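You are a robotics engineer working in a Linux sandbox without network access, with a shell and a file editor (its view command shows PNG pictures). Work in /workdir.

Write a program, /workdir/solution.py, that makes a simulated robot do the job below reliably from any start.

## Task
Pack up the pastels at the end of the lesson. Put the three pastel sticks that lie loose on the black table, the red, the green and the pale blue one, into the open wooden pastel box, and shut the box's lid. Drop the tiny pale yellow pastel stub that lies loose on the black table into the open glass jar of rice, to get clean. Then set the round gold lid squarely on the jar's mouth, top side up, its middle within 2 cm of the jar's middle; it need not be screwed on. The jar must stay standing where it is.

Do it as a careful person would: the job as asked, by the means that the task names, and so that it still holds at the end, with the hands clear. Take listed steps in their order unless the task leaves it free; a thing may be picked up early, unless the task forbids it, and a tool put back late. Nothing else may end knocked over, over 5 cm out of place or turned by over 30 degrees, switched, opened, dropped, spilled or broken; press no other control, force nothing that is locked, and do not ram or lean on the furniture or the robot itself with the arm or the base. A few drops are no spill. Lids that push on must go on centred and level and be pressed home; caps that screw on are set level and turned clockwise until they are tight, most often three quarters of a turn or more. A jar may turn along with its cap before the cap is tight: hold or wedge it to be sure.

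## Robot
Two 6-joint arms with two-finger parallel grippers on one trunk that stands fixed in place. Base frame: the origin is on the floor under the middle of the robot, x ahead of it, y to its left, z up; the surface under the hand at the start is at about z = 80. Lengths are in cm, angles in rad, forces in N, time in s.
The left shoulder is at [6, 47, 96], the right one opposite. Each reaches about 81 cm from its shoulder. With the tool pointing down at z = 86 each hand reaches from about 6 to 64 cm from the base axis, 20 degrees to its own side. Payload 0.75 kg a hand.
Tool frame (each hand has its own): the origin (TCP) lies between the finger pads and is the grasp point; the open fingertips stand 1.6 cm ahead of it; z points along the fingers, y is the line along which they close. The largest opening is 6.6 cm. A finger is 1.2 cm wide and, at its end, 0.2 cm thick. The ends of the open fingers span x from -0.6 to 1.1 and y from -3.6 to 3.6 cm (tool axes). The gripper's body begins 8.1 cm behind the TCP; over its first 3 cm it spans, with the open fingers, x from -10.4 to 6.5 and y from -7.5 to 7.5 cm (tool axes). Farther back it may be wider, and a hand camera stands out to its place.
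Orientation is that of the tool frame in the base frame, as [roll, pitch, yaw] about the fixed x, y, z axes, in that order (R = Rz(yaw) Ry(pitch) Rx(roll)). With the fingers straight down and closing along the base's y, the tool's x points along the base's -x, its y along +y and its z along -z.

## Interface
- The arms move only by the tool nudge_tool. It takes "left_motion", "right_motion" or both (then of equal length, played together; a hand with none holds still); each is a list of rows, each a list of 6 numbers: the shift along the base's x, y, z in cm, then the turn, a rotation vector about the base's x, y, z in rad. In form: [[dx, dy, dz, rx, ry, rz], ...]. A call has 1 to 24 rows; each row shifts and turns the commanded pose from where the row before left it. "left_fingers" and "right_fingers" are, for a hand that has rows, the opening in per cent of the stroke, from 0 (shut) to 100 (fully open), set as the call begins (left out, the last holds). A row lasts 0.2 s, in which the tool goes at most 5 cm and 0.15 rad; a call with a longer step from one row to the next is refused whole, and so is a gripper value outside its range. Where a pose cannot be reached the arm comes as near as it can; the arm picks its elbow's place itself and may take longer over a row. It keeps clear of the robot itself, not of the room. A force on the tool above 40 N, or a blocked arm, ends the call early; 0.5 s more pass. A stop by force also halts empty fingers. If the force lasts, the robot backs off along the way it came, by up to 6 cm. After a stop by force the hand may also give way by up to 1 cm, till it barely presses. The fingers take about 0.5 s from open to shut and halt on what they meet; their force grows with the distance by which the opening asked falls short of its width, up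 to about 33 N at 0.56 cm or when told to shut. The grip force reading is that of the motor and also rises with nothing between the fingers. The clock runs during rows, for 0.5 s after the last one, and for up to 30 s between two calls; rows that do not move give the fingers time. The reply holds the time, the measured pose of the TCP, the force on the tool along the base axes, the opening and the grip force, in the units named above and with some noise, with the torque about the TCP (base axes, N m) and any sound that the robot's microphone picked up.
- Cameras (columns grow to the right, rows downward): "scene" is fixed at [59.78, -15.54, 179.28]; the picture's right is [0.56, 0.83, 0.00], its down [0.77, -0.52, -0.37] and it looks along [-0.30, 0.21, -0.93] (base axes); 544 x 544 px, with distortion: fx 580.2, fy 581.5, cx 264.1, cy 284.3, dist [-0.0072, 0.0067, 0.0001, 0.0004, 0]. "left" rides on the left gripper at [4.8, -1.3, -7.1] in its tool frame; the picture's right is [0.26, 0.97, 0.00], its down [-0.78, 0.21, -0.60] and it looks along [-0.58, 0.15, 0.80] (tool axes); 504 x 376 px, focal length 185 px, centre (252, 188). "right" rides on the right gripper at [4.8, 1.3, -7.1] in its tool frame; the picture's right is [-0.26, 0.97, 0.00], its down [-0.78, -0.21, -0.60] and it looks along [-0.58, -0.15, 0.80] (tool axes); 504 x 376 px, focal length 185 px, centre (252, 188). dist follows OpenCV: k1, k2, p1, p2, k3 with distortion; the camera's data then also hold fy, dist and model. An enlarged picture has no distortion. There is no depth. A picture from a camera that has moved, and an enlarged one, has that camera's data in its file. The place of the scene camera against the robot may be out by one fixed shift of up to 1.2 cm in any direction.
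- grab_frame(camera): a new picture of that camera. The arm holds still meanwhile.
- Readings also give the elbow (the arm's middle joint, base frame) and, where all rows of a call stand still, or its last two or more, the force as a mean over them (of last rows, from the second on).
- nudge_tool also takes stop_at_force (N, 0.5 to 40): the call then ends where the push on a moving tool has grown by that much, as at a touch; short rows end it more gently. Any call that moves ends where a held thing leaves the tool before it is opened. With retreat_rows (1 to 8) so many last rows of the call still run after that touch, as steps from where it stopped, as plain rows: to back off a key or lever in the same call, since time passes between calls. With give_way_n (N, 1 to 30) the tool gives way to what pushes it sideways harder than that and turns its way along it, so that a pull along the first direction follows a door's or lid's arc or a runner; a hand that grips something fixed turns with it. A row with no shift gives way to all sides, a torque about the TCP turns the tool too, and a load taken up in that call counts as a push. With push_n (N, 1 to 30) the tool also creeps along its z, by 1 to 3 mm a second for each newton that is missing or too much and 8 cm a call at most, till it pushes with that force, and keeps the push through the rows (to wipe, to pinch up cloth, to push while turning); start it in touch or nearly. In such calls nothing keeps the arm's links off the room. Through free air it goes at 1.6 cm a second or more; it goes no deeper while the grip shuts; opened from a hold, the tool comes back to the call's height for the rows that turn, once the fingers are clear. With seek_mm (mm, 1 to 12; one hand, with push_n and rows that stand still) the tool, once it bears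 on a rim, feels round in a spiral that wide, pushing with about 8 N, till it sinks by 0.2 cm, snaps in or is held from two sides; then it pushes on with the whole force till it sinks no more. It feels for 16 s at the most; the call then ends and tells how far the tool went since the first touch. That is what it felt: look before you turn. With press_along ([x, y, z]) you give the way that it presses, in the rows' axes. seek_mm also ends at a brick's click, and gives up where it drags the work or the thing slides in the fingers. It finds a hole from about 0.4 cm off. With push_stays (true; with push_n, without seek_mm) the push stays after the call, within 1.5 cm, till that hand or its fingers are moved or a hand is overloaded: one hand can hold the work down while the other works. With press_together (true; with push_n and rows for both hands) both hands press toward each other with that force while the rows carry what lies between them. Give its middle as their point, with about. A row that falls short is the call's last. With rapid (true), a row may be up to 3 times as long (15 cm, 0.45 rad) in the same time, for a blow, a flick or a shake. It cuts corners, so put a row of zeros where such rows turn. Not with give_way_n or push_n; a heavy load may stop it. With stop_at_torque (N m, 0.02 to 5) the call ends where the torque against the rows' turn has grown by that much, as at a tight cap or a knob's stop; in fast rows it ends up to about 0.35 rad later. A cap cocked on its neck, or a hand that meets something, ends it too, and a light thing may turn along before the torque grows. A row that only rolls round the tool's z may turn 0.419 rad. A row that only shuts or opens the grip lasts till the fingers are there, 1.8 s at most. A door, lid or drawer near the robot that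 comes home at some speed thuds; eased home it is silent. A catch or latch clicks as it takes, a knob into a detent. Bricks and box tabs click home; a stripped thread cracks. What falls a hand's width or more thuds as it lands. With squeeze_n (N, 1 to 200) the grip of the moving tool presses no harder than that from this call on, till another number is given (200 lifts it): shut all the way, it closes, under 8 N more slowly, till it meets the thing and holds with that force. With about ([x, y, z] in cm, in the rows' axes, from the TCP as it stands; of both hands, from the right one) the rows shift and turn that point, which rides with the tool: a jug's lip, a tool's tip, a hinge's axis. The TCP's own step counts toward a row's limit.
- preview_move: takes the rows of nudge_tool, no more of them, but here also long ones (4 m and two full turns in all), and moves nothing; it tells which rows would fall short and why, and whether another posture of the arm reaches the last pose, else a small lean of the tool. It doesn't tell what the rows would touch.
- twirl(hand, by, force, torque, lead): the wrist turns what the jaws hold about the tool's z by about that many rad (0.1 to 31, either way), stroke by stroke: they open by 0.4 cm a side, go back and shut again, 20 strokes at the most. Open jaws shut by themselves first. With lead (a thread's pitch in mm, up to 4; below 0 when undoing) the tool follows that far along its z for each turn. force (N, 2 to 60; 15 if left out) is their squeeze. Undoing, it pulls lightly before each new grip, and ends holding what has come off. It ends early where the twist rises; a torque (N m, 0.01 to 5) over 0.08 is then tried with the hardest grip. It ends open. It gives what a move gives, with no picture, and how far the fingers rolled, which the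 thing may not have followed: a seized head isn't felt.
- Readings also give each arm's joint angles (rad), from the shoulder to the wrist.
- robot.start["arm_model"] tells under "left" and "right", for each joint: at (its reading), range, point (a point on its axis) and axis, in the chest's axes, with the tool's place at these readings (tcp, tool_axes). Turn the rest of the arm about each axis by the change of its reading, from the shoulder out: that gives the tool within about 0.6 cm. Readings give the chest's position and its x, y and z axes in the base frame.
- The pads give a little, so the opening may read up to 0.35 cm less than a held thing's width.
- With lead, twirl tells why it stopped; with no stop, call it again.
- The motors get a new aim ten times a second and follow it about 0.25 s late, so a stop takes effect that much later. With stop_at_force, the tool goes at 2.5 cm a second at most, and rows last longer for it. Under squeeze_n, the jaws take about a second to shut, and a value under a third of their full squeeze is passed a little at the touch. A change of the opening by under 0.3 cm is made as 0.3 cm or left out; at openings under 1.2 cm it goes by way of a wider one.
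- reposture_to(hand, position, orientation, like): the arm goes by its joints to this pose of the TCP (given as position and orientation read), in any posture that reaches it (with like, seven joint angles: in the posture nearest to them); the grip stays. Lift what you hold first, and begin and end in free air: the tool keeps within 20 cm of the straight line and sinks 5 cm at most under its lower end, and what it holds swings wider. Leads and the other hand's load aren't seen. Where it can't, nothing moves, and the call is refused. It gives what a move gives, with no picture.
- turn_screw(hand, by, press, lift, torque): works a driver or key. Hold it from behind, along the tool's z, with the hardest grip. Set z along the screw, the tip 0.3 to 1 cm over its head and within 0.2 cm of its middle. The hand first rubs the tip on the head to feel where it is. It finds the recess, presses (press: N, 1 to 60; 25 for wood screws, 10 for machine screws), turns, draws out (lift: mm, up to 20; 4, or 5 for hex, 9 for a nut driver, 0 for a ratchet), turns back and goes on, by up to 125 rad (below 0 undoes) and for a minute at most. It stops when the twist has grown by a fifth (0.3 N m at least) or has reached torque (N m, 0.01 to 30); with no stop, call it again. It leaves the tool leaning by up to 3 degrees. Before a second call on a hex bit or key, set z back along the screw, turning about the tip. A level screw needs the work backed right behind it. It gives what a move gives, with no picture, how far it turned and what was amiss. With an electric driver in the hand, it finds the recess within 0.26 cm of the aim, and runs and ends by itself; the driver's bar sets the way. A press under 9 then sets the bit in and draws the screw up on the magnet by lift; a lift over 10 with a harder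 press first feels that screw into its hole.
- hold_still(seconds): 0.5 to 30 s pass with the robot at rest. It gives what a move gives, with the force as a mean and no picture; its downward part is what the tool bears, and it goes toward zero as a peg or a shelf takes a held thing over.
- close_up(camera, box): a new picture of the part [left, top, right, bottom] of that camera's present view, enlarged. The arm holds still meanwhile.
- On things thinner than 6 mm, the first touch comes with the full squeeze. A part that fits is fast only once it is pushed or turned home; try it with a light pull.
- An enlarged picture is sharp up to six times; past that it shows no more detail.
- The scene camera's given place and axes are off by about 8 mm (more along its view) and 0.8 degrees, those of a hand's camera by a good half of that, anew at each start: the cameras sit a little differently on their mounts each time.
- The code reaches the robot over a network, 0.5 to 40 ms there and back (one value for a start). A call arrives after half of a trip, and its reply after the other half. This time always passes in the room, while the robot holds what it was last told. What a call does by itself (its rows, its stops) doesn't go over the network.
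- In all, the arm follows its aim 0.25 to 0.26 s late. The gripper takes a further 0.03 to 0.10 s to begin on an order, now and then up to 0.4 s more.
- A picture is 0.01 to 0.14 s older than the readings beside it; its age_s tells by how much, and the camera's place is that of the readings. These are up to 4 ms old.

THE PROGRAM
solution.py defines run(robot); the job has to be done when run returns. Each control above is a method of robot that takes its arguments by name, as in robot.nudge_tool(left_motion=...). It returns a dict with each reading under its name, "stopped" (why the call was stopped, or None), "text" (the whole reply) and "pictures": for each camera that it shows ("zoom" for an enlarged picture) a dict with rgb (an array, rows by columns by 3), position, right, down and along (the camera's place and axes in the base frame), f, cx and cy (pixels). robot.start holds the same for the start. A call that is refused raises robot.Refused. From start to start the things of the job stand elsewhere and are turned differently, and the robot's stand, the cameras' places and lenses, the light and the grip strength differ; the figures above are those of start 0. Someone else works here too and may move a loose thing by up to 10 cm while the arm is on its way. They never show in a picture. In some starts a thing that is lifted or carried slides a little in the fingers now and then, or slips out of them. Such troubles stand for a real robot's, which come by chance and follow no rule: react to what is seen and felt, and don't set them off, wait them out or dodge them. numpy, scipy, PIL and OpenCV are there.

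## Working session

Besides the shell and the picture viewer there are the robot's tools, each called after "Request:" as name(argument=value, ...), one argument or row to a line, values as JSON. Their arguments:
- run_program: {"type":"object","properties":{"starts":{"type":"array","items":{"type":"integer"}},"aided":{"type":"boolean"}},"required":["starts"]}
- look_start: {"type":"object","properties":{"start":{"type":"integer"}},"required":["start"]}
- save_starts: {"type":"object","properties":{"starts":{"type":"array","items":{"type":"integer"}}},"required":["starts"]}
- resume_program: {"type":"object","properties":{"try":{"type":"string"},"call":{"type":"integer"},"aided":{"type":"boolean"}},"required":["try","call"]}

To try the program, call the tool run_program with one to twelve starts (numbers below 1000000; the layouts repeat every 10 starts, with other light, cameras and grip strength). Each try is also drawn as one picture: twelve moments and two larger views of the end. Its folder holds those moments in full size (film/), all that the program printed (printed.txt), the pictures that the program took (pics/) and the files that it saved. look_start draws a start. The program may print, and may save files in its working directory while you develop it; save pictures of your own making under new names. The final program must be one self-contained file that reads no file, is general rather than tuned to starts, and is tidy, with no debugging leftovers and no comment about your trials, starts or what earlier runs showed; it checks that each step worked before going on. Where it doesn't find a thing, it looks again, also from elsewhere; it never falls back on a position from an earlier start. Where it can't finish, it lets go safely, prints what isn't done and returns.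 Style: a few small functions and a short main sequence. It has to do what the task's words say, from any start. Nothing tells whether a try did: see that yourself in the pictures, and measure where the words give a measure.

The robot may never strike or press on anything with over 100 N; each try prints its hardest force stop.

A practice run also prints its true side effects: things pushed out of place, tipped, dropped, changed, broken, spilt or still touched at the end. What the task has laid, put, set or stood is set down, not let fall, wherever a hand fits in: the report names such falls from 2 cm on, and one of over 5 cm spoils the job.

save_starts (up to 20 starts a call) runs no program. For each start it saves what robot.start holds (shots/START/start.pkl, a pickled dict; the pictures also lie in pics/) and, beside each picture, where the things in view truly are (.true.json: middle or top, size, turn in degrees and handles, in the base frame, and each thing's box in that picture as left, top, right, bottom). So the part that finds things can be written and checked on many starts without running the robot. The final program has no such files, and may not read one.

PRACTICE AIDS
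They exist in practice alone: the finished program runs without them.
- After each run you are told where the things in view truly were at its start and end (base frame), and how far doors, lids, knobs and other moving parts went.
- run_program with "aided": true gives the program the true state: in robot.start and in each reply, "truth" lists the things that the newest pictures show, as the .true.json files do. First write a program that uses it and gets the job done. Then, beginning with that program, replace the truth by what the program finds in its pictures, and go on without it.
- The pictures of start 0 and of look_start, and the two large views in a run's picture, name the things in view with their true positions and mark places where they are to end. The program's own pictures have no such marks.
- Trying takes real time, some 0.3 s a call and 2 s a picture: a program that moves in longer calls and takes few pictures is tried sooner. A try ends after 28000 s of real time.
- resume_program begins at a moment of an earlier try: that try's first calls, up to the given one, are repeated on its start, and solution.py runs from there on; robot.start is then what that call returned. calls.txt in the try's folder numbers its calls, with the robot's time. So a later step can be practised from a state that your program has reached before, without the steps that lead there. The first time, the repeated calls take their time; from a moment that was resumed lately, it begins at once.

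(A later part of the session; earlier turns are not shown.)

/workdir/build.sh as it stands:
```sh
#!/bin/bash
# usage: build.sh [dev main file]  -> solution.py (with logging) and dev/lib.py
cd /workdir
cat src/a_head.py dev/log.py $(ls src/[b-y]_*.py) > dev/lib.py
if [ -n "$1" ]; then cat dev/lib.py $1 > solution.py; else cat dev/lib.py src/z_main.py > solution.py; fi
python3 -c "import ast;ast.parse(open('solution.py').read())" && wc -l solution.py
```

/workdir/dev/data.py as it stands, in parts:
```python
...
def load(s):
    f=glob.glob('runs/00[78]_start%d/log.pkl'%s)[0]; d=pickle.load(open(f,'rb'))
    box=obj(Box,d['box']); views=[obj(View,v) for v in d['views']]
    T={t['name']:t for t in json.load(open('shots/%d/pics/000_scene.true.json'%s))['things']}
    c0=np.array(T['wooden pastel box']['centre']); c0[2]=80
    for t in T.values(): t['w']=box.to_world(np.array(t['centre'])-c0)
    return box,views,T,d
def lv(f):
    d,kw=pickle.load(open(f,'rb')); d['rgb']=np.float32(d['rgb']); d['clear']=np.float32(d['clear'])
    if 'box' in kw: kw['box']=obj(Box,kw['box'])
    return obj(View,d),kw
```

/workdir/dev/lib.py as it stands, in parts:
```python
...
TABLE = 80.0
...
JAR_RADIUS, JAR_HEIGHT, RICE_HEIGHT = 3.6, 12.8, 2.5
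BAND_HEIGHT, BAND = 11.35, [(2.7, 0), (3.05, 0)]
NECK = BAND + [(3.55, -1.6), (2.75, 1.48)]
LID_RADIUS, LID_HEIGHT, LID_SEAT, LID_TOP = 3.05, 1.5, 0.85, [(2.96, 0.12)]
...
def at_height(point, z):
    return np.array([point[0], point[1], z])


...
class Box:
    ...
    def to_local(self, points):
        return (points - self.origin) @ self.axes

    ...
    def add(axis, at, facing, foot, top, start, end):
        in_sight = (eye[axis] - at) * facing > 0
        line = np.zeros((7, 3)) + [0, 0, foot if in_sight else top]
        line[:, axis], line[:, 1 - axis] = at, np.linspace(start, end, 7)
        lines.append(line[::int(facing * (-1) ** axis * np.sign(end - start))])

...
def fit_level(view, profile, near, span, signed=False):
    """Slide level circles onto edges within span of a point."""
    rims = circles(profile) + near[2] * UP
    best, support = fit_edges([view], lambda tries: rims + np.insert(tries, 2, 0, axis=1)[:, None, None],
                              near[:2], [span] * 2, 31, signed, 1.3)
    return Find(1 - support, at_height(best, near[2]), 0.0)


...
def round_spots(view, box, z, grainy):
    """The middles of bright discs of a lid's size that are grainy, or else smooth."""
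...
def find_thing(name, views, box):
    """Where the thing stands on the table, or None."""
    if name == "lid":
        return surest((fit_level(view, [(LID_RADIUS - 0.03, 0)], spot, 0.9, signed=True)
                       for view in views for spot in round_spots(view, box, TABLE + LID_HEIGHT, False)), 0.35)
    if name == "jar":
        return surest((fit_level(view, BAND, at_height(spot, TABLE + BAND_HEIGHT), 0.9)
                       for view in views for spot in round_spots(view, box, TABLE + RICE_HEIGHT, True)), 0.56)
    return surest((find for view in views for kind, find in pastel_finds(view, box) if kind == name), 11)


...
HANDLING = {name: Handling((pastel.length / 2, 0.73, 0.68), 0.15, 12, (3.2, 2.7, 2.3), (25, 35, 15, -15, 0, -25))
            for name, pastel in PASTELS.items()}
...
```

View /workdir/pics/m.png

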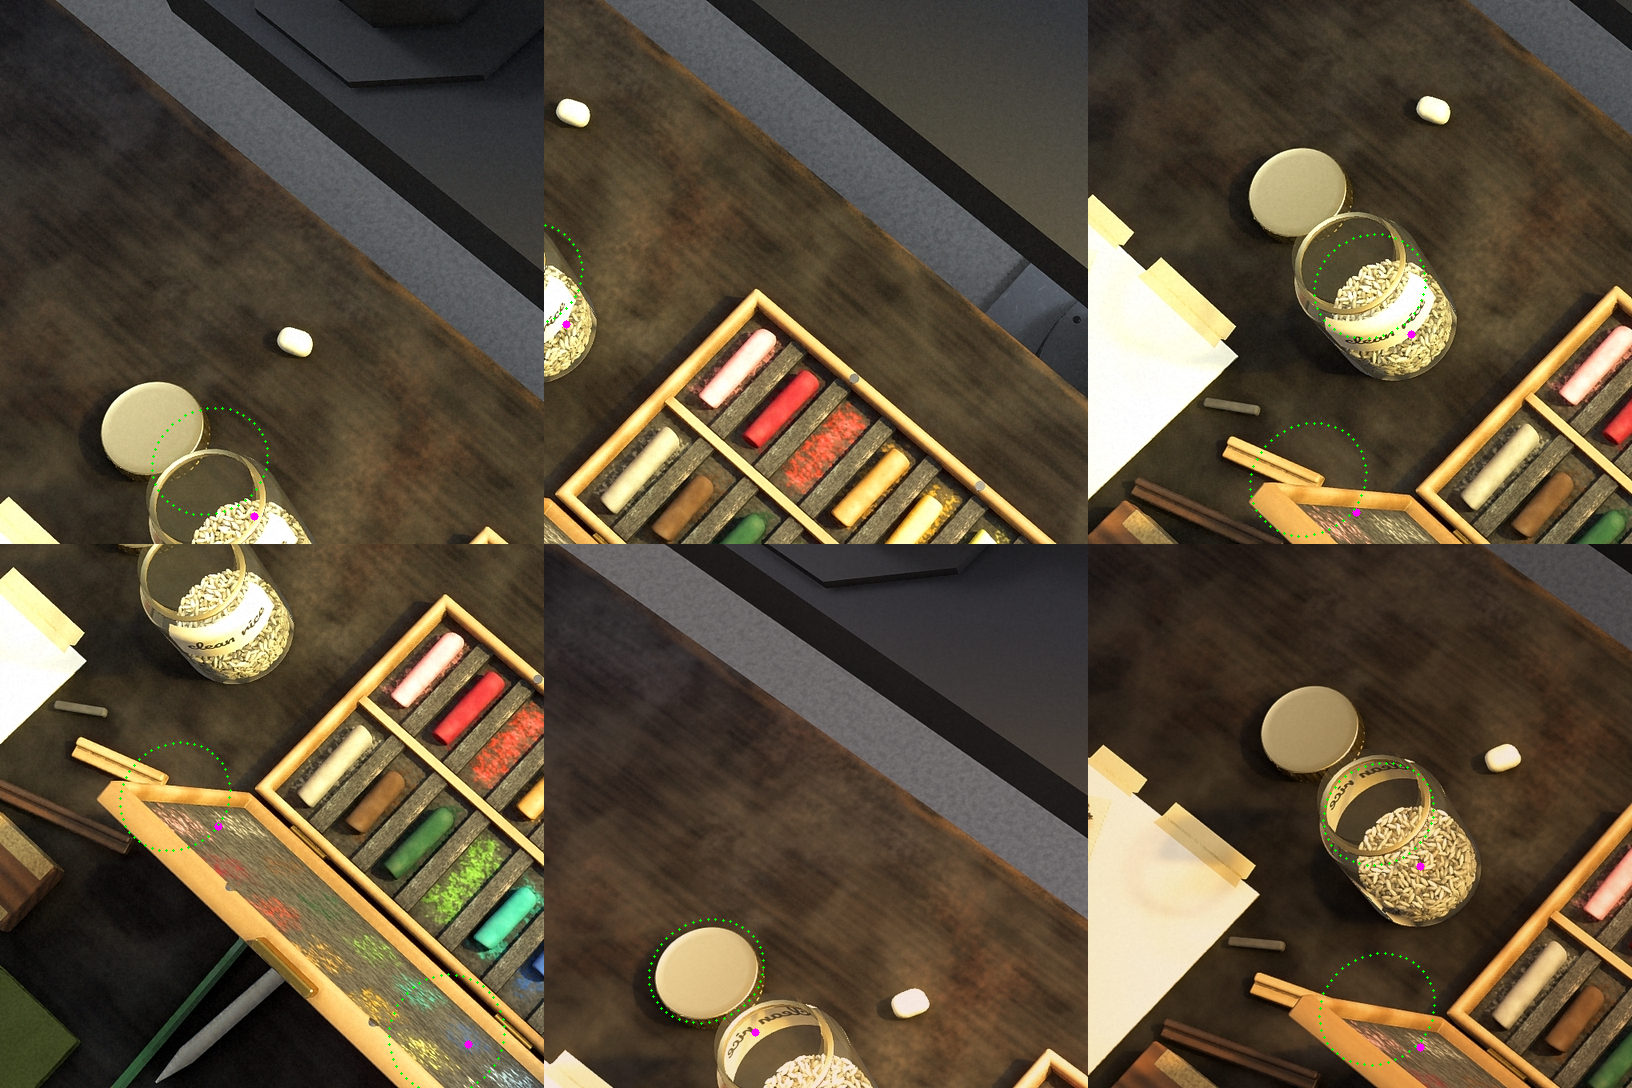

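```bash
cd /workdir; python3 - <<'E'
p='src/g_find.py'; s=open(p).read()
s=s.replace("near[:2], [span] * 2, 31, signed, 1.3)","near[:2], [span] * 2, max(31, int(25 * span)), signed, 1.3)")
s=s.replace("fit_level(view, BAND, at_height(spot, TABLE + BAND_HEIGHT), 0.9)","fit_level(view, NECK, at_height(spot, TABLE + BAND_HEIGHT), 2.4)").replace("RICE_HEIGHT, True)), 0.56)","RICE_HEIGHT, True)), 0.58)")
open(p,'w').write(s)
p='src/a_head.py'; s=open(p).read()
s=s.replace('''BAND_HEIGHT, BAND = 11.35, [(2.7, 0), (3.05, 0)]
NECK = BAND + [(3.55, -1.6), (2.75, 1.48)]''','''BAND_HEIGHT, NECK = 11.35, [(2.7, 0), (3.05, 0), (3.55, -1.6), (2.75, 1.48)]''')
open(p,'w').write(s)
E
./build.sh; grep -n "BAND\b" src/*; cat > dev/t31.py <<'E'
from data import *
import lib
lib.log=lambda *a:None
done=set()
for d in sorted(glob.glob('runs/0[12]*_start*')):
    s=int(d.split('start')[1])
    fs=sorted(glob.glob(d+'/v*_tile.pkl'))[:8]
    if s in done or not fs: continue
    done.add(s)
    T={t['name']:t for t in json.load(open('shots/%d/pics/000_scene.true.json'%(s%10)))['things']}
    c0=np.array(T['wooden pastel box']['centre']); 
    out=[]; t0=time.time(); views=[]
    for f in fs:
        v,kw=lv(f); box=kw['box']; views.append(v)
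        for spot in round_spots(v,box,TABLE+RICE_HEIGHT,True):
            b=fit_level(v,NECK,at_height(spot,TABLE+BAND_HEIGHT),2.4)
            out.append((b.doubt,np.linalg.norm(box.to_local(b.centre)[:2]-(np.array(T['rice jar']['centre'])-c0)[:2])))
    t0=time.time()-t0
    print(d[5:],'best %.2f err %.2f'%min(out),'false %.2f'%min([o[0] for o in out if o[1]>1]+[1]),'t %.1f'%t0, [ (f and round(float(f.doubt),2)) for f in (find_thing(n,views,box) for n in HANDLING)])
E
python3 dev/t31.py
```

```text
1425 solution.py
013_start1 best 0.45 err 0.09 false 0.72 t 3.1 [0.4, 0.06, 1.28, 0.41, 0.1]
013_start2 best 0.38 err 0.12 false 0.69 t 2.8 [0.32, 0.23, 2.06, 0.5, 0.1]
013_start3 best 0.39 err 0.11 false 0.73 t 2.5 [0.15, 2.03, 0.74, 1.27, 0.09]
013_start4 best 0.40 err 0.04 false 0.65 t 3.3 [0.6, 0.09, 0.72, 0.3, 0.08]
013_start5 best 0.43 err 0.24 false 0.75 t 2.7 [0.82, 0.19, 2.01, 0.55, 0.09]
013_start6 best 0.40 err 0.03 false 0.69 t 3.1 [1.04, 0.38, 0.17, 0.47, 0.09]
014_start20 best 0.35 err 0.11 false 0.70 t 3.1 [0.19, 0.32, 1.19, 0.1, 0.1]
014_start21 best 0.42 err 0.12 false 0.69 t 4.0 [0.36, 0.33, 1.56, 0.04, 0.09]
014_start22 best 0.39 err 0.02 false 0.67 t 3.2 [0.38, 0.36, 2.89, 0.33, 0.1]
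014_start23 best 0.40 err 0.13 false 0.57 t 2.3 [0.42, 0.39, 1.03, 0.4, 0.1]
014_start24 best 0.40 err 0.07 false 0.69 t 2.8 [0.59, 0.19, 1.47, 0.39, 0.09]
014_start25 best 0.40 err 0.16 false 0.57 t 3.6 [0.18, 0.36, 1.84, 0.08, 0.08]
014_start26 best 0.44 err 0.10 false 0.75 t 2.4 [0.41, 0.6, 0.58, 0.56, 0.09]
014_start27 best 0.38 err 0.23 false 0.69 t 2.0 [1.12, 0.62, 2.42, 0.11, 0.08]
014_start28 best 0.46 err 0.14 false 0.67 t 2.4 [0.69, 0.63, 0.3, 1.01, 0.09]
014_start29 best 0.48 err 0.55 false 0.65 t 3.3 [0.14, 3.02, 3.22, 4.34, 0.08]
015_start1010 best 0.42 err 0.06 false 0.64 t 2.8 [0.34, 0.24, 1.56, 0.46, 0.09]
015_start102 best 0.42 err 0.08 false 0.76 t 2.4 [0.28, 0.14, 1.48, 0.51, 0.09]
015_start215 best 0.40 err 0.06 false 0.60 t 4.5 [0.18, 0.51, 1.51, 0.14, 0.09]
015_start331 best 0.44 err 0.09 false 0.67 t 3.4 [0.11, 0.18, 1.56, 0.26, 0.08]
015_start447 best 0.41 err 0.14 false 0.66 t 2.9 [0.74, 0.7, 3.14, 0.76, 0.09]
015_start553 best 0.43 err 0.25 false 0.68 t 2.1 [0.13, 0.44, 1.38, 0.82, 0.09]
015_start668 best 0.43 err 0.06 false 0.68 t 3.1 [0.51, 0.49, 0.49, 1.57, 0.1]
015_start774 best 0.40 err 0.14 false 0.72 t 3.0 [1.05, 0.09, 1.96, 0.2, 0.1]
015_start886 best 0.41 err 0.01 false 0.69 t 2.7 [0.32, 0.64, 0.31, 0.11, 0.1]
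015_start999 best 0.53 err 0.17 false 0.65 t 3.4 [0.31, 0.32, 0.31, 1.24, 0.08]
017_start33 best 0.39 err 0.08 false 0.70 t 2.5 [0.17, 1.12, 0.71, 0.53, 0.1]
017_start39 best 0.46 err 0.09 false 0.67 t 2.7 [0.74, 0.22, 1.48, 0.1, 0.07]
019_start40 best 0.47 err 0.13 false 0.59 t 3.7 [0.13, 0.31, 2.87, 0.32, 0.1]
019_start41 best 0.43 err 0.08 false 0.64 t 3.3 [0.41, 0.13, 1.55, 2.43, 0.09]
019_start42 best 0.41 err 0.12 false 0.65 t 3.1 [0.32, 0.36, 1.33, 0.44, 0.08]
019_start43 best 0.40 err 0.11 false 0.74 t 2.3 [0.15, 0.77, 1.08, 0.18, 0.09]
019_start44 best 0.44 err 0.10 false 0.74 t 2.6 [0.61, 0.07, 0.61, 0.06, 0.15]
019_start45 best 0.38 err 0.12 false 0.60 t 2.8 [0.21, 0.15, 0.94, 0.67, 0.1]
020_start46 best 0.42 err 0.13 false 0.61 t 2.4 [0.72, 0.28, 0.14, 1.24, 0.1]
020_start47 best 0.33 err 0.02 false 0.68 t 2.7 [0.91, 0.72, 0.27, 0.69, 0.09]
020_start48 best 0.42 err 0.13 false 0.69 t 2.4 [0.2, 0.58, 0.89, 0.22, 0.08]
020_start49 best 0.48 err 0.09 false 0.66 t 2.1 [0.38, 0.17, 2.35, 0.86, 0.08]
020_start50 best 0.43 err 0.08 false 0.64 t 1.7 [0.35, 0.25, 1.43, 0.13, 0.09]
020_start51 best 0.41 err 0.20 false 0.64 t 2.7 [0.24, 0.24, 1.74, 0.11, 0.09]
```

```bash
cd /workdir; sed -i 's/RICE_HEIGHT, True)), 0.58)/RICE_HEIGHT, True)), 0.56)/' src/g_find.py; ./build.sh; rm -rf src_v3; cp -r src src_v3; df -h . | tail -1
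```

```text
1425 solution.py
/dev/vda        252G  7.2G   75G   9% /
```

Request:
run_program(
  starts=[2000,2111,2222,2333,2444,2555,2666,2777,2888,2999,3103,3209],
)

```text
start 2000: the program ran to its end; ended at 298 s after 257 calls; force stops 0; side effects: none; picture: runs/021_start2000/film.png
truly, at the start (base frame, cm): scarlet pastel middle [36.9, 20.1, 80.6], turned 109.0 degrees; wooden pastel box middle [40.0, 2.0, 81.1], turned -90.0 degrees; leaf green pastel middle [41.2, 33.3, 80.6], turned 87.0 degrees; sky blue pastel middle [28.1, 11.0, 80.7], turned 174.0 degrees; pastel box lid middle [51.9, 2.0, 90.5], turned to 104.0 degrees (shut 0.0, open 104.0); butter pastel stub middle [34.0, -20.4, 80.7], turned -31.0 degrees; rice jar middle [42.6, -19.3, 86.4], turned -21.0 degrees; jar lid middle [40.0, -31.0, 80.7], turned -90.0 degrees; rose pastel middle [35.8, -8.9, 81.4], turned 1.0 degrees; white pastel middle [36.0, 12.9, 81.5], turned -1.0 degrees; lemon pastel middle [35.7, 9.4, 81.5], turned 3.0 degrees; gold pastel middle [36.3, 5.5, 81.4], turned 2.0 degrees; crimson pastel middle [36.0, -5.2, 81.4], turned 0.0 degrees; ochre pastel middle [36.0, 2.1, 81.5], turned -1.0 degrees; ash grey pastel middle [44.1, -8.9, 81.4], turned 2.0 degrees; umber pastel middle [44.1, -5.4, 81.5], turned 3.0 degrees
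truly, at the end (base frame, cm): wooden pastel box middle [39.9, 2.3, 81.1], turned -90.0 degrees; pastel box lid middle [39.8, 2.3, 83.3], turned to -0.0 degrees (shut 0.0, open 104.0); butter pastel stub middle [41.6, -19.2, 83.1], turned 151.0 degrees; rice jar middle [42.2, -19.5, 86.4], turned -21.0 degrees; jar lid middle [42.2, -19.5, 92.7], turned -95.0 degrees; cream pastel middle [53.8, -47.4, 80.7], turned -52.0 degrees; graphite stick middle [52.1, -24.1, 80.3], turned 122.0 degrees
truly, parts that move: pastel box lid turns from 0 (shut) to 104 (open) degrees: 104 at the start, -0 to 104 on the way, -0 at the end; fixative pump slides from 0 (shut) to 6 (open) mm: -0 at the start, -0 to -0 on the way, -0 at the end
All done.

start 2111: the program ran to its end; ended at 295 s after 251 calls; force stops 0; side effects: none; picture: runs/021_start2111/film.png
truly, at the start (base frame, cm): scarlet pastel middle [31.6, 21.7, 80.6], turned -32.0 degrees; wooden pastel box middle [40.0, 2.0, 81.1], turned -90.0 degrees; leaf green pastel middle [47.4, 26.6, 80.6], turned 82.0 degrees; sky blue pastel middle [29.1, 7.9, 80.7], turned 96.0 degrees; pastel box lid middle [51.9, 2.0, 90.5], turned to 104.0 degrees (shut 0.0, open 104.0); butter pastel stub middle [35.7, -24.7, 80.7], turned -166.0 degrees; rice jar middle [38.7, -18.4, 86.4], turned -8.0 degrees; jar lid middle [40.0, -31.0, 80.7], turned -90.0 degrees; rose pastel middle [35.8, -8.9, 81.4], turned 1.0 degrees; crimson pastel middle [36.0, -5.2, 81.4], turned 0.0 degrees; lemon pastel middle [35.7, 9.4, 81.5], turned 3.0 degrees; gold pastel middle [36.3, 5.5, 81.4], turned 2.0 degrees; ochre pastel middle [36.0, 2.1, 81.5], turned -1.0 degrees; white pastel middle [36.0, 12.9,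 81.5], turned -1.0 degrees; ash grey pastel middle [44.1, -8.9, 81.4], turned 2.0 degrees; umber pastel middle [44.1, -5.4, 81.5], turned 3.0 degrees
truly, at the end (base frame, cm): wooden pastel box middle [40.1, 2.1, 81.1], turned -90.0 degrees; pastel box lid middle [40.0, 2.1, 83.3], turned to -0.0 degrees (shut 0.0, open 104.0); butter pastel stub middle [37.6, -18.3, 83.1], turned 99.0 degrees; rice jar middle [38.4, -18.5, 86.4], turned -9.0 degrees; jar lid middle [38.4, -18.5, 92.7], turned -100.0 degrees; cream pastel middle [53.8, -47.4, 80.7], turned -52.0 degrees; graphite stick middle [52.1, -24.1, 80.3], turned 122.0 degrees
truly, parts that move: pastel box lid turns from 0 (shut) to 104 (open) degrees: 104 at the start, -0 to 104 on the way, -0 at the end; fixative pump slides from 0 (shut) to 6 (open) mm: -0 at the start, -0 to -0 on the way, -0 at the end
All done.

start 2222: the program ran to its end; ended at 360 s after 287 calls; force stops 0; side effects: none; picture: runs/021_start2222/film.png
truly, at the start (base frame, cm): scarlet pastel middle [38.9, 37.1, 80.6], turned 19.0 degrees; wooden pastel box middle [45.0, 12.0, 81.1], turned -90.0 degrees; leaf green pastel middle [48.6, 41.0, 80.6], turned -49.0 degrees; sky blue pastel middle [31.4, 23.0, 80.7], turned 89.0 degrees; pastel box lid middle [56.9, 12.0, 90.5], turned to 104.0 degrees (shut 0.0, open 104.0); butter pastel stub middle [50.8, -15.1, 80.7], turned -82.0 degrees; rice jar middle [43.1, -7.7, 86.4], turned -90.0 degrees; jar lid middle [45.0, -21.0, 80.7], turned -90.0 degrees; lemon pastel middle [40.7, 19.4, 81.5], turned 3.0 degrees; white pastel middle [41.0, 22.9, 81.5], turned -1.0 degrees; gold pastel middle [41.3, 15.5, 81.4], turned 2.0 degrees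; ochre pastel middle [41.0, 12.1, 81.5], turned -1.0 degrees; cobalt pastel middle [48.8, 19.2, 81.4], turned 2.0 degrees; crimson pastel middle [41.0, 4.8, 81.4], turned 0.0 degrees; turquoise pastel middle [49.1, 15.6, 81.4], turned -2.0 degrees; rose pastel middle [40.8, 1.1, 81.4], turned 1.0 degrees
truly, at the end (base frame, cm): wooden pastel box middle [45.0, 12.1, 81.1], turned -90.0 degrees; pastel box lid middle [44.9, 12.1, 83.3], turned to -0.0 degrees (shut 0.0, open 104.0); butter pastel stub middle [43.0, -7.9, 83.0], turned -88.0 degrees; rice jar middle [43.2, -7.7, 86.4], turned -89.0 degrees; jar lid middle [43.2, -7.7, 92.7], turned -70.0 degrees
truly, parts that move: pastel box lid turns from 0 (shut) to 104 (open) degrees: 104 at the start, -0 to 104 on the way, -0 at the end; fixative pump slides from 0 (shut) to 6 (open) mm: -0 at the start, -0 to -0 on the way, -0 at the end
Trouble: the lid does not show in the fingers
Trouble: the lid does not show in the fingers
All done.

start 2333: the program ran to its end; ended at 275 s after 238 calls; force stops 0; side effects: none; picture: runs/021_start2333/film.png
truly, at the start (base frame, cm): scarlet pastel middle [36.3, 29.7, 80.6], turned -8.0 degrees; wooden pastel box middle [40.0, 12.0, 81.1], turned -90.0 degrees; leaf green pastel middle [38.1, 41.7, 80.6], turned -157.0 degrees; sky blue pastel middle [26.8, 13.7, 80.7], turned 53.0 degrees; pastel box lid middle [51.9, 12.0, 90.5], turned to 104.0 degrees (shut 0.0, open 104.0); butter pastel stub middle [27.3, -28.2, 80.7], turned -123.0 degrees; rice jar middle [33.2, -7.2, 86.4], turned -100.0 degrees; jar lid middle [40.0, -21.0, 80.7], turned -90.0 degrees; lemon pastel middle [35.7, 19.4, 81.5], turned 3.0 degrees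; gold pastel middle [36.3, 15.5, 81.4], turned 2.0 degrees; ochre pastel middle [36.0, 12.1, 81.5], turned -1.0 degrees; white pastel middle [36.0, 22.9, 81.5], turned -1.0 degrees; rose pastel middle [35.8, 1.1, 81.4], turned 1.0 degrees; cobalt pastel middle [43.8, 19.2, 81.4], turned 2.0 degrees; turquoise pastel middle [44.1, 15.6, 81.4], turned -2.0 degrees; crimson pastel middle [36.0, 4.8, 81.4], turned 0.0 degrees
truly, at the end (base frame, cm): wooden pastel box middle [39.9, 12.2, 81.1], turned -91.0 degrees; pastel box lid middle [39.8, 12.2, 83.3], turned to -0.0 degrees (shut 0.0, open 104.0); butter pastel stub middle [33.4, -7.3, 83.1], turned -104.0 degrees; rice jar middle [33.2, -7.1, 86.4], turned -100.0 degrees; jar lid middle [33.2, -7.1, 92.7], turned -60.0 degrees; cream pastel middle [53.8, -37.4, 80.7], turned -52.0 degrees
truly, parts that move: pastel box lid turns from 0 (shut) to 104 (open) degrees: 104 at the start, -0 to 104 on the way, -0 at the end
All done.

start 2444: the program ran to its end; ended at 280 s after 238 calls; force stops 0; side effects: none; picture: runs/021_start2444/film.png
truly, at the start (base frame, cm): scarlet pastel middle [41.3, 23.9, 80.6], turned -30.0 degrees; wooden pastel box middle [40.0, -3.0, 81.1], turned -90.0 degrees; leaf green pastel middle [47.9, 18.7, 80.6], turned 6.0 degrees; sky blue pastel middle [24.6, 11.5, 80.7], turned -34.0 degrees; pastel box lid middle [51.9, -3.0, 90.5], turned to 104.0 degrees (shut 0.0, open 104.0); butter pastel stub middle [30.3, -34.1, 80.7], turned -72.0 degrees; rice jar middle [41.9, -25.3, 86.4], turned 161.0 degrees; jar lid middle [40.0, -36.0, 80.7], turned -90.0 degrees; white pastel middle [36.0, 7.9, 81.5], turned -1.0 degrees; lemon pastel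 middle [35.7, 4.4, 81.5], turned 3.0 degrees; gold pastel middle [36.3, 0.5, 81.4], turned 2.0 degrees; ochre pastel middle [36.0, -2.9, 81.5], turned -1.0 degrees; cobalt pastel middle [43.8, 4.2, 81.4], turned 2.0 degrees; rose pastel middle [35.8, -13.9, 81.4], turned 1.0 degrees; turquoise pastel middle [44.1, 0.6, 81.4], turned -2.0 degrees; crimson pastel middle [36.0, -10.2, 81.4], turned 0.0 degrees
truly, at the end (base frame, cm): wooden pastel box middle [40.4, -3.7, 81.1], turned -91.0 degrees; pastel box lid middle [40.3, -3.7, 83.3], turned to -0.0 degrees (shut 0.0, open 104.0); butter pastel stub middle [41.5, -25.6, 83.2], turned -147.0 degrees; rice jar middle [41.9, -25.3, 86.4], turned 161.0 degrees; jar lid middle [41.9, -25.3, 92.7], turned 163.0 degrees; graphite stick middle [52.1, -29.1, 80.3], turned 122.0 degrees; cream pastel middle [53.8, -52.4, 80.7], turned -52.0 degrees; oak moulding sample middle [53.0, -24.5, 80.5], turned 108.0 degrees
truly, parts that move: pastel box lid turns from 0 (shut) to 104 (open) degrees: 104 at the start, -0 to 104 on the way, -0 at the end; fixative pump slides from 0 (shut) to 6 (open) mm: -0 at the start, -0 to -0 on the way, -0 at the end
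All done.

start 2555: the program ran to its end; ended at 288 s after 240 calls; force stops 0; side effects: none; picture: runs/021_start2555/film.png
truly, at the start (base frame, cm): scarlet pastel middle [31.4, 26.1, 80.6], turned 164.0 degrees; wooden pastel box middle [40.0, 7.0, 81.1], turned -90.0 degrees; leaf green pastel middle [42.2, 38.2, 80.6], turned -51.0 degrees; sky blue pastel middle [24.3, 19.3, 80.7], turned -63.0 degrees; pastel box lid middle [51.9, 7.0, 90.5], turned to 104.0 degrees (shut 0.0, open 104.0); butter pastel stub middle [37.0, -10.6, 80.7], turned -66.0 degrees; rice jar middle [40.2, -17.6, 86.4], turned 82.0 degrees; jar lid middle [40.0, -26.0, 80.7], turned -90.0 degrees; rose pastel middle [35.8, -3.9, 81.4], turned 1.0 degrees; crimson pastel middle [36.0, -0.2, 81.4], turned 0.0 degrees; lemon pastel middle [35.7, 14.4, 81.5], turned 3.0 degrees; gold pastel middle [36.3, 10.5, 81.4], turned 2.0 degrees; ochre pastel middle [36.0, 7.1, 81.5], turned -1.0 degrees; white pastel middle [36.0, 17.9, 81.5], turned -1.0 degrees; ash grey pastel middle [44.1, -3.9, 81.4], turned 2.0 degrees; umber pastel middle [44.1, -0.4, 81.5], turned 3.0 degrees
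truly, at the end (base frame, cm): wooden pastel box middle [40.0, 7.3, 81.1], turned -90.0 degrees; pastel box lid middle [39.9, 7.3, 83.3], turned to -0.0 degrees (shut 0.0, open 104.0); butter pastel stub middle [39.9, -17.6, 83.1], turned 172.0 degrees; rice jar middle [40.2, -17.6, 86.4], turned 82.0 degrees; jar lid middle [40.2, -17.6, 92.7], turned -150.0 degrees; cream pastel middle [53.8, -42.4, 80.7], turned -52.0 degrees
truly, parts that move: pastel box lid turns from 0 (shut) to 104 (open) degrees: 104 at the start, -0 to 104 on the way, -0 at the end; fixative pump slides from 0 (shut) to 6 (open) mm: -0 at the start, -0 to -0 on the way, -0 at the end
All done.

start 2666: the program ran to its end; ended at 297 s after 240 calls; force stops 0; side effects: none; picture: runs/021_start2666/film.png
truly, at the start (base frame, cm): scarlet pastel middle [36.6, 33.2, 80.6], turned -171.0 degrees; wooden pastel box middle [45.0, 7.0, 81.1], turned -90.0 degrees; leaf green pastel middle [45.9, 25.8, 80.6], turned -51.0 degrees; sky blue pastel middle [29.9, 17.3, 80.7], turned -37.0 degrees; pastel box lid middle [56.9, 7.0, 90.5], turned to 104.0 degrees (shut 0.0, open 104.0); butter pastel stub middle [33.6, -22.6, 80.7], turned -75.0 degrees; rice jar middle [46.9, -13.6, 86.4], turned 15.0 degrees; jar lid middle [45.0, -26.0, 80.7], turned -90.0 degrees; white pastel middle [41.0, 17.9, 81.5], turned -1.0 degrees; lemon pastel middle [40.7, 14.4, 81.5], turned 3.0 degrees; gold pastel middle [41.3, 10.5, 81.4], turned 2.0 degrees; ochre pastel middle [41.0, 7.1, 81.5], turned -1.0 degrees; rose pastel middle [40.8, -3.9, 81.4], turned 1.0 degrees; crimson pastel middle [41.0, -0.2, 81.4], turned 0.0 degrees; cobalt pastel middle [48.8, 14.2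, 81.4], turned 2.0 degrees; turquoise pastel middle [49.1, 10.6, 81.4], turned -2.0 degrees
truly, at the end (base frame, cm): wooden pastel box middle [45.0, 7.0, 81.1], turned -90.0 degrees; pastel box lid middle [44.9, 7.0, 83.3], turned to -0.0 degrees (shut 0.0, open 104.0); butter pastel stub middle [46.5, -13.7, 83.2], turned -142.0 degrees; rice jar middle [46.8, -13.6, 86.4], turned 15.0 degrees; jar lid middle [46.8, -13.6, 92.7], turned -74.0 degrees
truly, parts that move: pastel box lid turns from 0 (shut) to 104 (open) degrees: 104 at the start, -0 to 104 on the way, -0 at the end; fixative pump slides from 0 (shut) to 6 (open) mm: -0 at the start, -0 to -0 on the way, -0 at the end
All done.

start 2777: the program ran to its end; ended at 301 s after 259 calls; force stops 0; side effects: none; picture: runs/021_start2777/film.png
truly, at the start (base frame, cm): scarlet pastel middle [34.5, 26.4, 80.6], turned -15.0 degrees; wooden pastel box middle [45.0, 2.0, 81.1], turned -90.0 degrees; leaf green pastel middle [43.6, 19.8, 80.6], turned 94.0 degrees; sky blue pastel middle [29.8, 17.2, 80.7], turned 151.0 degrees; pastel box lid middle [56.9, 2.0, 90.5], turned to 104.0 degrees (shut 0.0, open 104.0); butter pastel stub middle [38.9, -35.3, 80.7], turned 19.0 degrees; rice jar middle [49.8, -17.1, 86.4], turned -96.0 degrees; jar lid middle [45.0, -31.0, 80.7], turned -90.0 degrees; lemon pastel middle [40.7, 9.4, 81.5], turned 3.0 degrees; white pastel middle [41.0, 12.9, 81.5], turned -1.0 degrees; gold pastel middle [41.3, 5.5, 81.4], turned 2.0 degrees; rose pastel middle [40.8, -8.9, 81.4], turned 1.0 degrees; ochre pastel middle [41.0, 2.1, 81.5], turned -1.0 degrees; crimson pastel middle [41.0, -5.2, 81.4], turned 0.0 degrees; cobalt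 pastel middle [48.8, 9.2, 81.4], turned 2.0 degrees; turquoise pastel middle [49.1, 5.6, 81.4], turned -2.0 degrees
truly, at the end (base frame, cm): wooden pastel box middle [45.0, 2.1, 81.1], turned -91.0 degrees; pastel box lid middle [44.9, 2.1, 83.3], turned to -0.0 degrees (shut 0.0, open 104.0); butter pastel stub middle [49.6, -16.9, 83.1], turned 40.0 degrees; rice jar middle [49.8, -17.1, 86.4], turned -96.0 degrees; jar lid middle [49.8, -17.1, 92.7], turned -103.0 degrees
truly, parts that move: pastel box lid turns from 0 (shut) to 104 (open) degrees: 104 at the start, -0 to 104 on the way, -0 at the end; fixative pump slides from 0 (shut) to 6 (open) mm: -0 at the start, -0 to -0 on the way, -0 at the end
All done.

start 2888: the program ran to its end; ended at 291 s after 242 calls; force stops 0; side effects: none; picture: runs/021_start2888/film.png
truly, at the start (base frame, cm): scarlet pastel middle [32.0, 34.0, 80.6], turned -20.0 degrees; wooden pastel box middle [40.0, 12.0, 81.1], turned -90.0 degrees; leaf green pastel middle [44.8, 43.8, 80.6], turned -95.0 degrees; sky blue pastel middle [30.0, 29.0, 80.7], turned 25.0 degrees; pastel box lid middle [51.9, 12.0, 90.5], turned to 104.0 degrees (shut 0.0, open 104.0); butter pastel stub middle [25.0, -10.9, 80.7], turned 53.0 degrees; rice jar middle [40.8, -8.0, 86.4], turned -42.0 degrees; jar lid middle [40.0, -21.0, 80.7], turned -90.0 degrees; lemon pastel middle [35.7, 19.4, 81.5], turned 3.0 degrees; gold pastel middle [36.3, 15.5, 81.4], turned 2.0 degrees; white pastel middle [36.0, 22.9, 81.5], turned -1.0 degrees; ochre pastel middle [36.0, 12.1, 81.5], turned -1.0 degrees; cobalt pastel middle [43.8, 19.2, 81.4], turned 2.0 degrees; turquoise pastel middle [44.1, 15.6, 81.4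], turned -2.0 degrees; crimson pastel middle [36.0, 4.8, 81.4], turned 0.0 degrees; pine green pastel middle [44.2, 8.4, 81.4], turned -2.0 degrees
truly, at the end (base frame, cm): wooden pastel box middle [40.0, 12.0, 81.1], turned -90.0 degrees; pastel box lid middle [39.9, 12.0, 83.3], turned to -0.0 degrees (shut 0.0, open 104.0); butter pastel stub middle [40.7, -8.1, 83.1], turned 58.0 degrees; rice jar middle [40.8, -8.0, 86.4], turned -42.0 degrees; jar lid middle [40.8, -8.0, 92.7], turned -43.0 degrees; cream pastel middle [53.8, -37.4, 80.7], turned -52.0 degrees
truly, parts that move: pastel box lid turns from 0 (shut) to 104 (open) degrees: 104 at the start, -0 to 104 on the way, -0 at the end; fixative pump slides from 0 (shut) to 6 (open) mm: -0 at the start, -0 to -0 on the way, -0 at the end
All done.

start 2999: the program ran to its end; ended at 289 s after 230 calls; force stops 0; side effects: none; picture: runs/021_start2999/film.png
truly, at the start (base frame, cm): scarlet pastel middle [33.7, 29.9, 80.6], turned -41.0 degrees; wooden pastel box middle [40.0, 12.0, 81.1], turned -90.0 degrees; leaf green pastel middle [48.7, 37.9, 80.6], turned -101.0 degrees; sky blue pastel middle [24.5, 22.9, 80.7], turned 55.0 degrees; pastel box lid middle [51.9, 12.0, 90.5], turned to 104.0 degrees (shut 0.0, open 104.0); butter pastel stub middle [28.2, -23.3, 80.7], turned -111.0 degrees; rice jar middle [34.0, -11.2, 86.4], turned -132.0 degrees; jar lid middle [40.0, -21.0, 80.7], turned -90.0 degrees; lemon pastel middle [35.7, 19.4, 81.5], turned 3.0 degrees; white pastel middle [36.0, 22.9, 81.5], turned -1.0 degrees; gold pastel middle [36.3, 15.5, 81.4], turned 2.0 degrees; ochre pastel middle [36.1, 12.1, 81.5], turned -1.0 degrees; rose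 pastel middle [35.8, 1.1, 81.4], turned 1.0 degrees; cobalt pastel middle [43.8, 19.2, 81.4], turned 2.0 degrees; turquoise pastel middle [44.1, 15.6, 81.4], turned -2.0 degrees; crimson pastel middle [36.0, 4.8, 81.4], turned 0.0 degrees
truly, at the end (base frame, cm): wooden pastel box middle [39.8, 12.2, 81.1], turned -90.0 degrees; pastel box lid middle [39.7, 12.2, 83.3], turned to -0.0 degrees (shut 0.0, open 104.0); butter pastel stub middle [33.5, -11.6, 83.2], turned 75.0 degrees; rice jar middle [33.9, -11.1, 86.4], turned -133.0 degrees; jar lid middle [33.9, -11.1, 92.7], turned -16.0 degrees; cream pastel middle [53.8, -37.4, 80.7], turned -52.0 degrees
truly, parts that move: pastel box lid turns from 0 (shut) to 104 (open) degrees: 104 at the start, -0 to 104 on the way, -0 at the end; fixative pump slides from 0 (shut) to 6 (open) mm: -0 at the start, -0 to -0 on the way, -0 at the end
All done.

start 3103: the program ran to its end; ended at 279 s after 224 calls; force stops 0; side effects: none; picture: runs/021_start3103/film.png
truly, at the start (base frame, cm): scarlet pastel middle [36.3, 29.7, 80.6], turned -8.0 degrees; wooden pastel box middle [40.0, 12.0, 81.1], turned -90.0 degrees; leaf green pastel middle [38.1, 41.7, 80.6], turned -157.0 degrees; sky blue pastel middle [26.8, 13.7, 80.7], turned 53.0 degrees; pastel box lid middle [51.9, 12.0, 90.5], turned to 104.0 degrees (shut 0.0, open 104.0); butter pastel stub middle [27.3, -28.2, 80.7], turned -123.0 degrees; rice jar middle [33.2, -7.2, 86.4], turned -100.0 degrees; jar lid middle [40.0, -21.0, 80.7], turned -90.0 degrees; lemon pastel middle [35.7, 19.4, 81.5], turned 3.0 degrees; gold pastel middle [36.3, 15.5, 81.4], turned 2.0 degrees; white pastel middle [36.0, 22.9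, 81.5], turned -1.0 degrees; ochre pastel middle [36.1, 12.1, 81.5], turned -1.0 degrees; rose pastel middle [35.8, 1.1, 81.4], turned 1.0 degrees; cobalt pastel middle [43.8, 19.2, 81.4], turned 2.0 degrees; turquoise pastel middle [44.1, 15.6, 81.4], turned -2.0 degrees; crimson pastel middle [36.0, 4.8, 81.4], turned 0.0 degrees
truly, at the end (base frame, cm): wooden pastel box middle [39.9, 12.0, 81.1], turned -90.0 degrees; pastel box lid middle [39.8, 12.0, 83.3], turned to -0.0 degrees (shut 0.0, open 104.0); butter pastel stub middle [33.1, -7.5, 83.2], turned -111.0 degrees; rice jar middle [33.0, -7.3, 86.4], turned -100.0 degrees; jar lid middle [33.0, -7.3, 92.7], turned -61.0 degrees; cream pastel middle [53.8, -37.4, 80.7], turned -52.0 degrees
truly, parts that move: pastel box lid turns from 0 (shut) to 104 (open) degrees: 104 at the start, -0 to 104 on the way, -0 at the end; fixative pump slides from 0 (shut) to 6 (open) mm: -0 at the start, -0 to -0 on the way, -0 at the end
All done.

start 3209: the program ran to its end; ended at 277 s after 224 calls; force stops 0; side effects: none; picture: runs/021_start3209/film.png
truly, at the start (base frame, cm): scarlet pastel middle [33.7, 29.9, 80.6], turned -41.0 degrees; wooden pastel box middle [40.0, 12.0, 81.1], turned -90.0 degrees; leaf green pastel middle [48.7, 37.9, 80.6], turned -101.0 degrees; sky blue pastel middle [24.5, 22.9, 80.7], turned 55.0 degrees; pastel box lid middle [51.9, 12.0, 90.5], turned to 104.0 degrees (shut 0.0, open 104.0); butter pastel stub middle [28.2, -23.3, 80.7], turned -111.0 degrees; rice jar middle [34.0, -11.2, 86.4], turned -132.0 degrees; jar lid middle [40.0, -21.0, 80.7], turned -90.0 degrees; lemon pastel middle [35.7, 19.4, 81.5], turned 3.0 degrees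; gold pastel middle [36.3, 15.5, 81.4], turned 2.0 degrees; ochre pastel middle [36.0, 12.1, 81.5], turned -1.0 degrees; white pastel middle [36.0, 22.9, 81.5], turned -1.0 degrees; rose pastel middle [35.8, 1.1, 81.4], turned 1.0 degrees; crimson pastel middle [36.0, 4.8, 81.4], turned 0.0 degrees; cobalt pastel middle [43.8, 19.2, 81.4], turned 2.0 degrees; turquoise pastel middle [44.1, 15.6, 81.4], turned -2.0 degrees
truly, at the end (base frame, cm): wooden pastel box middle [39.6, 12.4, 81.1], turned -90.0 degrees; pastel box lid middle [39.5, 12.4, 83.3], turned to -0.0 degrees (shut 0.0, open 104.0); butter pastel stub middle [34.0, -11.6, 83.2], turned -23.0 degrees; rice jar middle [33.9, -11.3, 86.4], turned -132.0 degrees; jar lid middle [33.9, -11.3, 92.7], turned -15.0 degrees; cream pastel middle [53.8, -37.4, 80.7], turned -52.0 degrees
truly, parts that move: pastel box lid turns from 0 (shut) to 104 (open) degrees: 104 at the start, -0 to 104 on the way, -0 at the end; fixative pump slides from 0 (shut) to 6 (open) mm: -0 at the start, -0 to -0 on the way, -0 at the end
All done.
```

```bash
cd /workdir; for s in 2000 2111 2222 2333 2444 2555 2666 2777 2888 2999 3103 3209; do echo == $s; grep -E "^plan|TROUBLE|INHAND|SEAT|LID|AJAR|INRICE|seen jar" runs/021_start$s/log.txt | grep -E "plan (stub|lid)|TROUBLE|SEAT|LID|AJAR|INRICE|INHAND" | cut -c1-130; done
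```

```text
== 2000
AJAR -0.2
plan stub right -25 144.82 3.2 330 cost 4.25
INRICE True 0.03
plan lid right 0 30.0 6.6 30 cost 0.0
INHAND [-0.11 -0.06  0.33] [-0.89  1.54 -0.  ] 0.67 to mouth [2.58 1.4  3.89] 
INHAND [-0.03 -0.02  0.17] [ 0.68 -1.17 -0.  ] 0.66 to mouth [0.07 0.04 1.72] 
INHAND [0.05 0.03 0.2 ] [-4.2   7.33  0.  ] 0.67 to mouth [0.25 0.19 1.14] 
SEAT 0.77 0.49 8.44
INHAND [0.   0.   0.26] [-0.23  0.4  -0.  ] 0.75 to mouth [2.6  1.49 3.34] 
INHAND [-0.07 -0.04  0.41] [-1.35  2.34  0.  ] 0.68 to mouth [0.1  0.05 1.98] 
INHAND [0.05 0.03 0.49] [-1.29  2.23 -0.01] 0.48 to mouth [0.32 0.12 1.19] 
SEAT 0.46 0.54 2.57
INHAND [0.03 0.02 0.63] [-1.37  2.38  0.01] 0.5 to mouth [2.65 1.5  3.89] 
INHAND [-0.02 -0.01  0.58] [-0.76  1.32  0.  ] 0.44 to mouth [-0.1  -0.05  1.68] 
INHAND [-0.03 -0.02  0.6 ] [-0.19  0.32  0.  ] 0.7 to mouth [-0.08 -0.08  0.52] 
SEAT 0.05 -0.13 0.37
LID [-0.17  0.05 -0.44] [0. 0. 0.] 0.73 0.02
== 2111
AJAR -0.19
INRICE False 0.46
plan stub right 35 90.84 3.8 0 cost 8.61
INRICE True 0.05
plan lid right 0 45.0 6.6 30 cost 0.01
INHAND [0.07 0.04 0.21] [-0.3   0.52 -0.  ] 0.69 to mouth [2.54 1.62 3.53] 
INHAND [-0.06 -0.03  0.3 ] [-0.11  0.18 -0.  ] 0.72 to mouth [-0.16 -0.09  1.91] 
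INHAND [-0.28 -0.16  0.27] [ 0.21 -0.37 -0.  ] 0.74 to mouth [-0.41 -0.25  0.63] 
SEAT 0.06 -0.02 0.42
LID [-0.43 -0.24 -0.2 ] [-1.03  0.8   0.  ] 0.72 0.02
== 2222
AJAR -0.17
plan stub right -15 274.97 3.2 270 cost 3.03
INRICE True 0.05
plan lid right 15 45.0 6.6 60 cost 1.01
INHAND [0.08 0.13 0.17] [ 0.95 -0.55 -0.  ] 0.69 to mouth [1.29 1.96 3.52] 
INHAND [0.09 0.15 0.16] [ 0.29 -0.17 -0.  ] 0.69 to mouth [0.01 0.05 1.81] 
INHAND [-0.04 -0.07  0.15] [ 9.54 -5.51 -0.  ] 0.39 to mouth [-0.27 -0.27  0.56] 
TROUBLE the lid does not show in the fingers
INHAND [0.15 0.26 0.82] [-3.26  1.86  0.01] 0.35 to mouth [1.35 2.27 3.87] 
TROUBLE the lid does not show in the fingers
INHAND [0.16 0.27 0.63] [-2.38  1.37  0.01] 0.42 to mouth [1.34 2.3  3.64] 
INHAND [0.09 0.16 0.6 ] [ 2.22 -1.29 -0.  ] 0.46 to mouth [-0.01 -0.05  1.77] 
INHAND [0.14 0.24 0.5 ] [ 0.99 -0.57 -0.  ] 0.7 to mouth [0.03 0.07 0.39] 
SEAT 0.04 -0.26 1.14
LID [ 0.18 -0.14 -0.24] [-1.59  0.79  0.  ] 0.71 0.02
== 2333
AJAR -0.19
plan stub right 0 55.57 3.2 60 cost 0.11
INRICE True 0.05
plan lid right 0 30.0 6.6 60 cost 0.0
INHAND [0.08 0.14 0.1 ] [-1.28  0.74  0.01] 0.59 to mouth [1.51 2.82 3.13] 
INHAND [0.04 0.07 0.02] [ 2.5  -1.41 -0.02] 0.61 to mouth [-0.06 -0.05  1.88] 
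INHAND [0.03 0.06 0.04] [ 2.63 -1.52 -0.02] 0.63 to mouth [-0.05 -0.12  0.33] 
SEAT -0.11 -0.32 3.04
LID [-0.07 -0.07 -0.53] [0. 0. 0.] 0.69 0.0
== 2444
AJAR -0.16
plan stub right 0 105.26 3.2 30 cost 0.19
INRICE True 0.04
plan lid right 15 135.0 6.6 30 cost 1.53
INHAND [0.09 0.05 0.02] [ 0.1  -0.18 -0.  ] 0.66 to mouth [1.96 1.25 3.39] 
INHAND [0.09 0.05 0.02] [ 0.06 -0.11  0.  ] 0.73 to mouth [0.02 0.03 1.85] 
INHAND [0.01 0.01 0.17] [ 1.31 -2.27 -0.01] 0.77 to mouth [-0.1  -0.12  0.68] 
SEAT 0.02 0.03 2.62
LID [-0.06 -0.27 -0.21] [0.   1.82 0.  ] 0.73 0.02
== 2555
AJAR -0.23
plan stub right -15 110.1 2.3 0 cost 19.63
INRICE True 0.05
plan lid right 25 90.0 6.6 30 cost 3.33
INHAND [ 0.    0.   -0.12] [ 0.53 -0.92 -0.  ] 0.72 to mouth [1.33 0.8  3.1 ] 
INHAND [-0.04 -0.02 -0.09] [-0.31  0.54 -0.  ] 0.7 to mouth [-0.05 -0.02  1.78] 
INHAND [-0.04 -0.02 -0.1 ] [ 0.19 -0.33  0.  ] 0.69 to mouth [-0.03  0.02  0.62] 
SEAT 0.1 -0.03 0.38
LID [-0.14  0.01 -0.17] [0. 0. 0.] 0.79 0.02
== 2666
AJAR -0.24
plan stub right 15 100.07 3.2 30 cost 1.21
INRICE True 0.04
plan lid right 15 15.0 6.6 30 cost 1.01
INHAND [-0.04 -0.02 -0.05] [ 0.76 -1.32 -0.  ] 0.72 to mouth [2.01 1.03 2.91] 
INHAND [-0.03 -0.02 -0.03] [ 0.09 -0.15 -0.  ] 0.75 to mouth [0.16 0.26 2.19] 
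INHAND [-0.05 -0.03 -0.03] [ 0.38 -0.66 -0.  ] 0.79 to mouth [-0.02 -0.    0.61] 
SEAT 0.09 -0.04 0.76
LID [-0.16 -0.03 -0.13] [0. 0. 0.] 0.71 0.02
== 2777
AJAR -0.22
plan stub right 15 17.75 3.2 30 cost 2.25
INRICE True 0.04
plan lid right 15 45.0 6.6 30 cost 1.08
INHAND [ 0.04  0.02 -0.06] [-0.38  0.66  0.  ] 0.71 to mouth [1.99 1.17 3.28] 
INHAND [ 0.01  0.01 -0.09] [ 0.68 -1.16 -0.01] 0.7 to mouth [0.   0.01 1.75] 
INHAND [ 0.02  0.01 -0.03] [ 2.56 -4.47 -0.02] 0.55 to mouth [0.03 0.02 1.09] 
SEAT 0.56 0.44 5.15
INHAND [-0.06 -0.03  0.1 ] [ 2.06 -3.55 -0.02] 0.55 to mouth [1.89 1.2  3.75] 
INHAND [0.03 0.02 0.07] [ 0. -0. -0.] 0.51 to mouth [0.16 0.07 1.77] 
INHAND [-0.01 -0.01  0.09] [-0.1   0.18  0.  ] 0.7 to mouth [0.22 0.06 0.7 ] 
SEAT 0.21 0.05 0.21
LID [-0.04 -0.03 -0.17] [0. 0. 0.] 0.74 0.02
== 2888
AJAR -0.2
plan stub right 15 47.45 3.2 60 cost 1.36
INRICE True 0.04
plan lid right 15 15.0 6.6 60 cost 1.05
INHAND [-0.03 -0.06  0.15] [ 0.84 -0.49 -0.  ] 0.66 to mouth [0.95 1.86 3.31] 
INHAND [-0.02 -0.03  0.12] [ 0.55 -0.32 -0.  ] 0.68 to mouth [-0.05 -0.01  1.75] 
INHAND [-0.03 -0.05  0.2 ] [ 0.69 -0.4  -0.  ] 0.7 to mouth [-0.03  0.07  0.51] 
SEAT -0.03 -0.14 0.8
LID [ 0.04 -0.15 -0.2 ] [-3.06 -0.55  0.  ] 0.66 0.01
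== 2999
AJAR -0.24
plan stub right 0 247.2 3.2 60 cost 1.21
INRICE True 0.08
plan lid right 0 345.0 6.6 60 cost 0.09
INHAND [0.   0.01 0.23] [-0.62  0.36  0.  ] 0.64 to mouth [1.56 2.62 3.84] 
INHAND [-0.03 -0.05  0.13] [ 2.64 -1.52 -0.01] 0.65 to mouth [-0.03  0.03  1.75] 
INHAND [-0.03 -0.06  0.13] [ 2.54 -1.44 -0.  ] 0.68 to mouth [-0.03  0.    0.5 ] 
SEAT 0.09 -0.15 2.92
LID [ 0.    0.04 -0.41] [0. 0. 0.] 0.76 0.0
== 3103
AJAR -0.24
plan stub right 0 58.09 3.2 60 cost 0.08
INRICE True 0.07
plan lid right 0 30.0 6.6 60 cost 0.0
INHAND [-0.   -0.    0.09] [-0.14  0.08  0.  ] 0.66 to mouth [1.37 2.47 3.12] 
INHAND [0.  0.  0.1] [-0.14  0.08  0.  ] 0.69 to mouth [-0.02  0.01  1.8 ] 
INHAND [-0.02 -0.04  0.11] [ 1.32 -0.76 -0.01] 0.67 to mouth [-0.12 -0.08  0.58] 
SEAT 0.07 -0.07 1.52
LID [-0.26 -0.13 -0.29] [0. 0. 0.] 0.72 0.01
== 3209
AJAR -0.18
plan stub right 0 336.63 3.8 60 cost 2.16
INRICE True 0.03
plan lid right 0 345.0 6.6 60 cost 0.09
INHAND [-0.03 -0.05 -0.02] [ 0.33 -0.19  0.  ] 0.67 to mouth [1.48 2.5  3.26] 
INHAND [-0.04 -0.07 -0.03] [ 1.36 -0.78  0.01] 0.7 to mouth [ 0.02 -0.04  1.94] 
INHAND [-0.02 -0.04 -0.02] [ 0.55 -0.32  0.  ] 0.72 to mouth [-0.03 -0.03  0.42] 
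SEAT -0.09 -0.23 0.64
LID [-0.16 -0.08 -0.61] [ 0.34 -1.93  0.  ] 0.78 0.0
```

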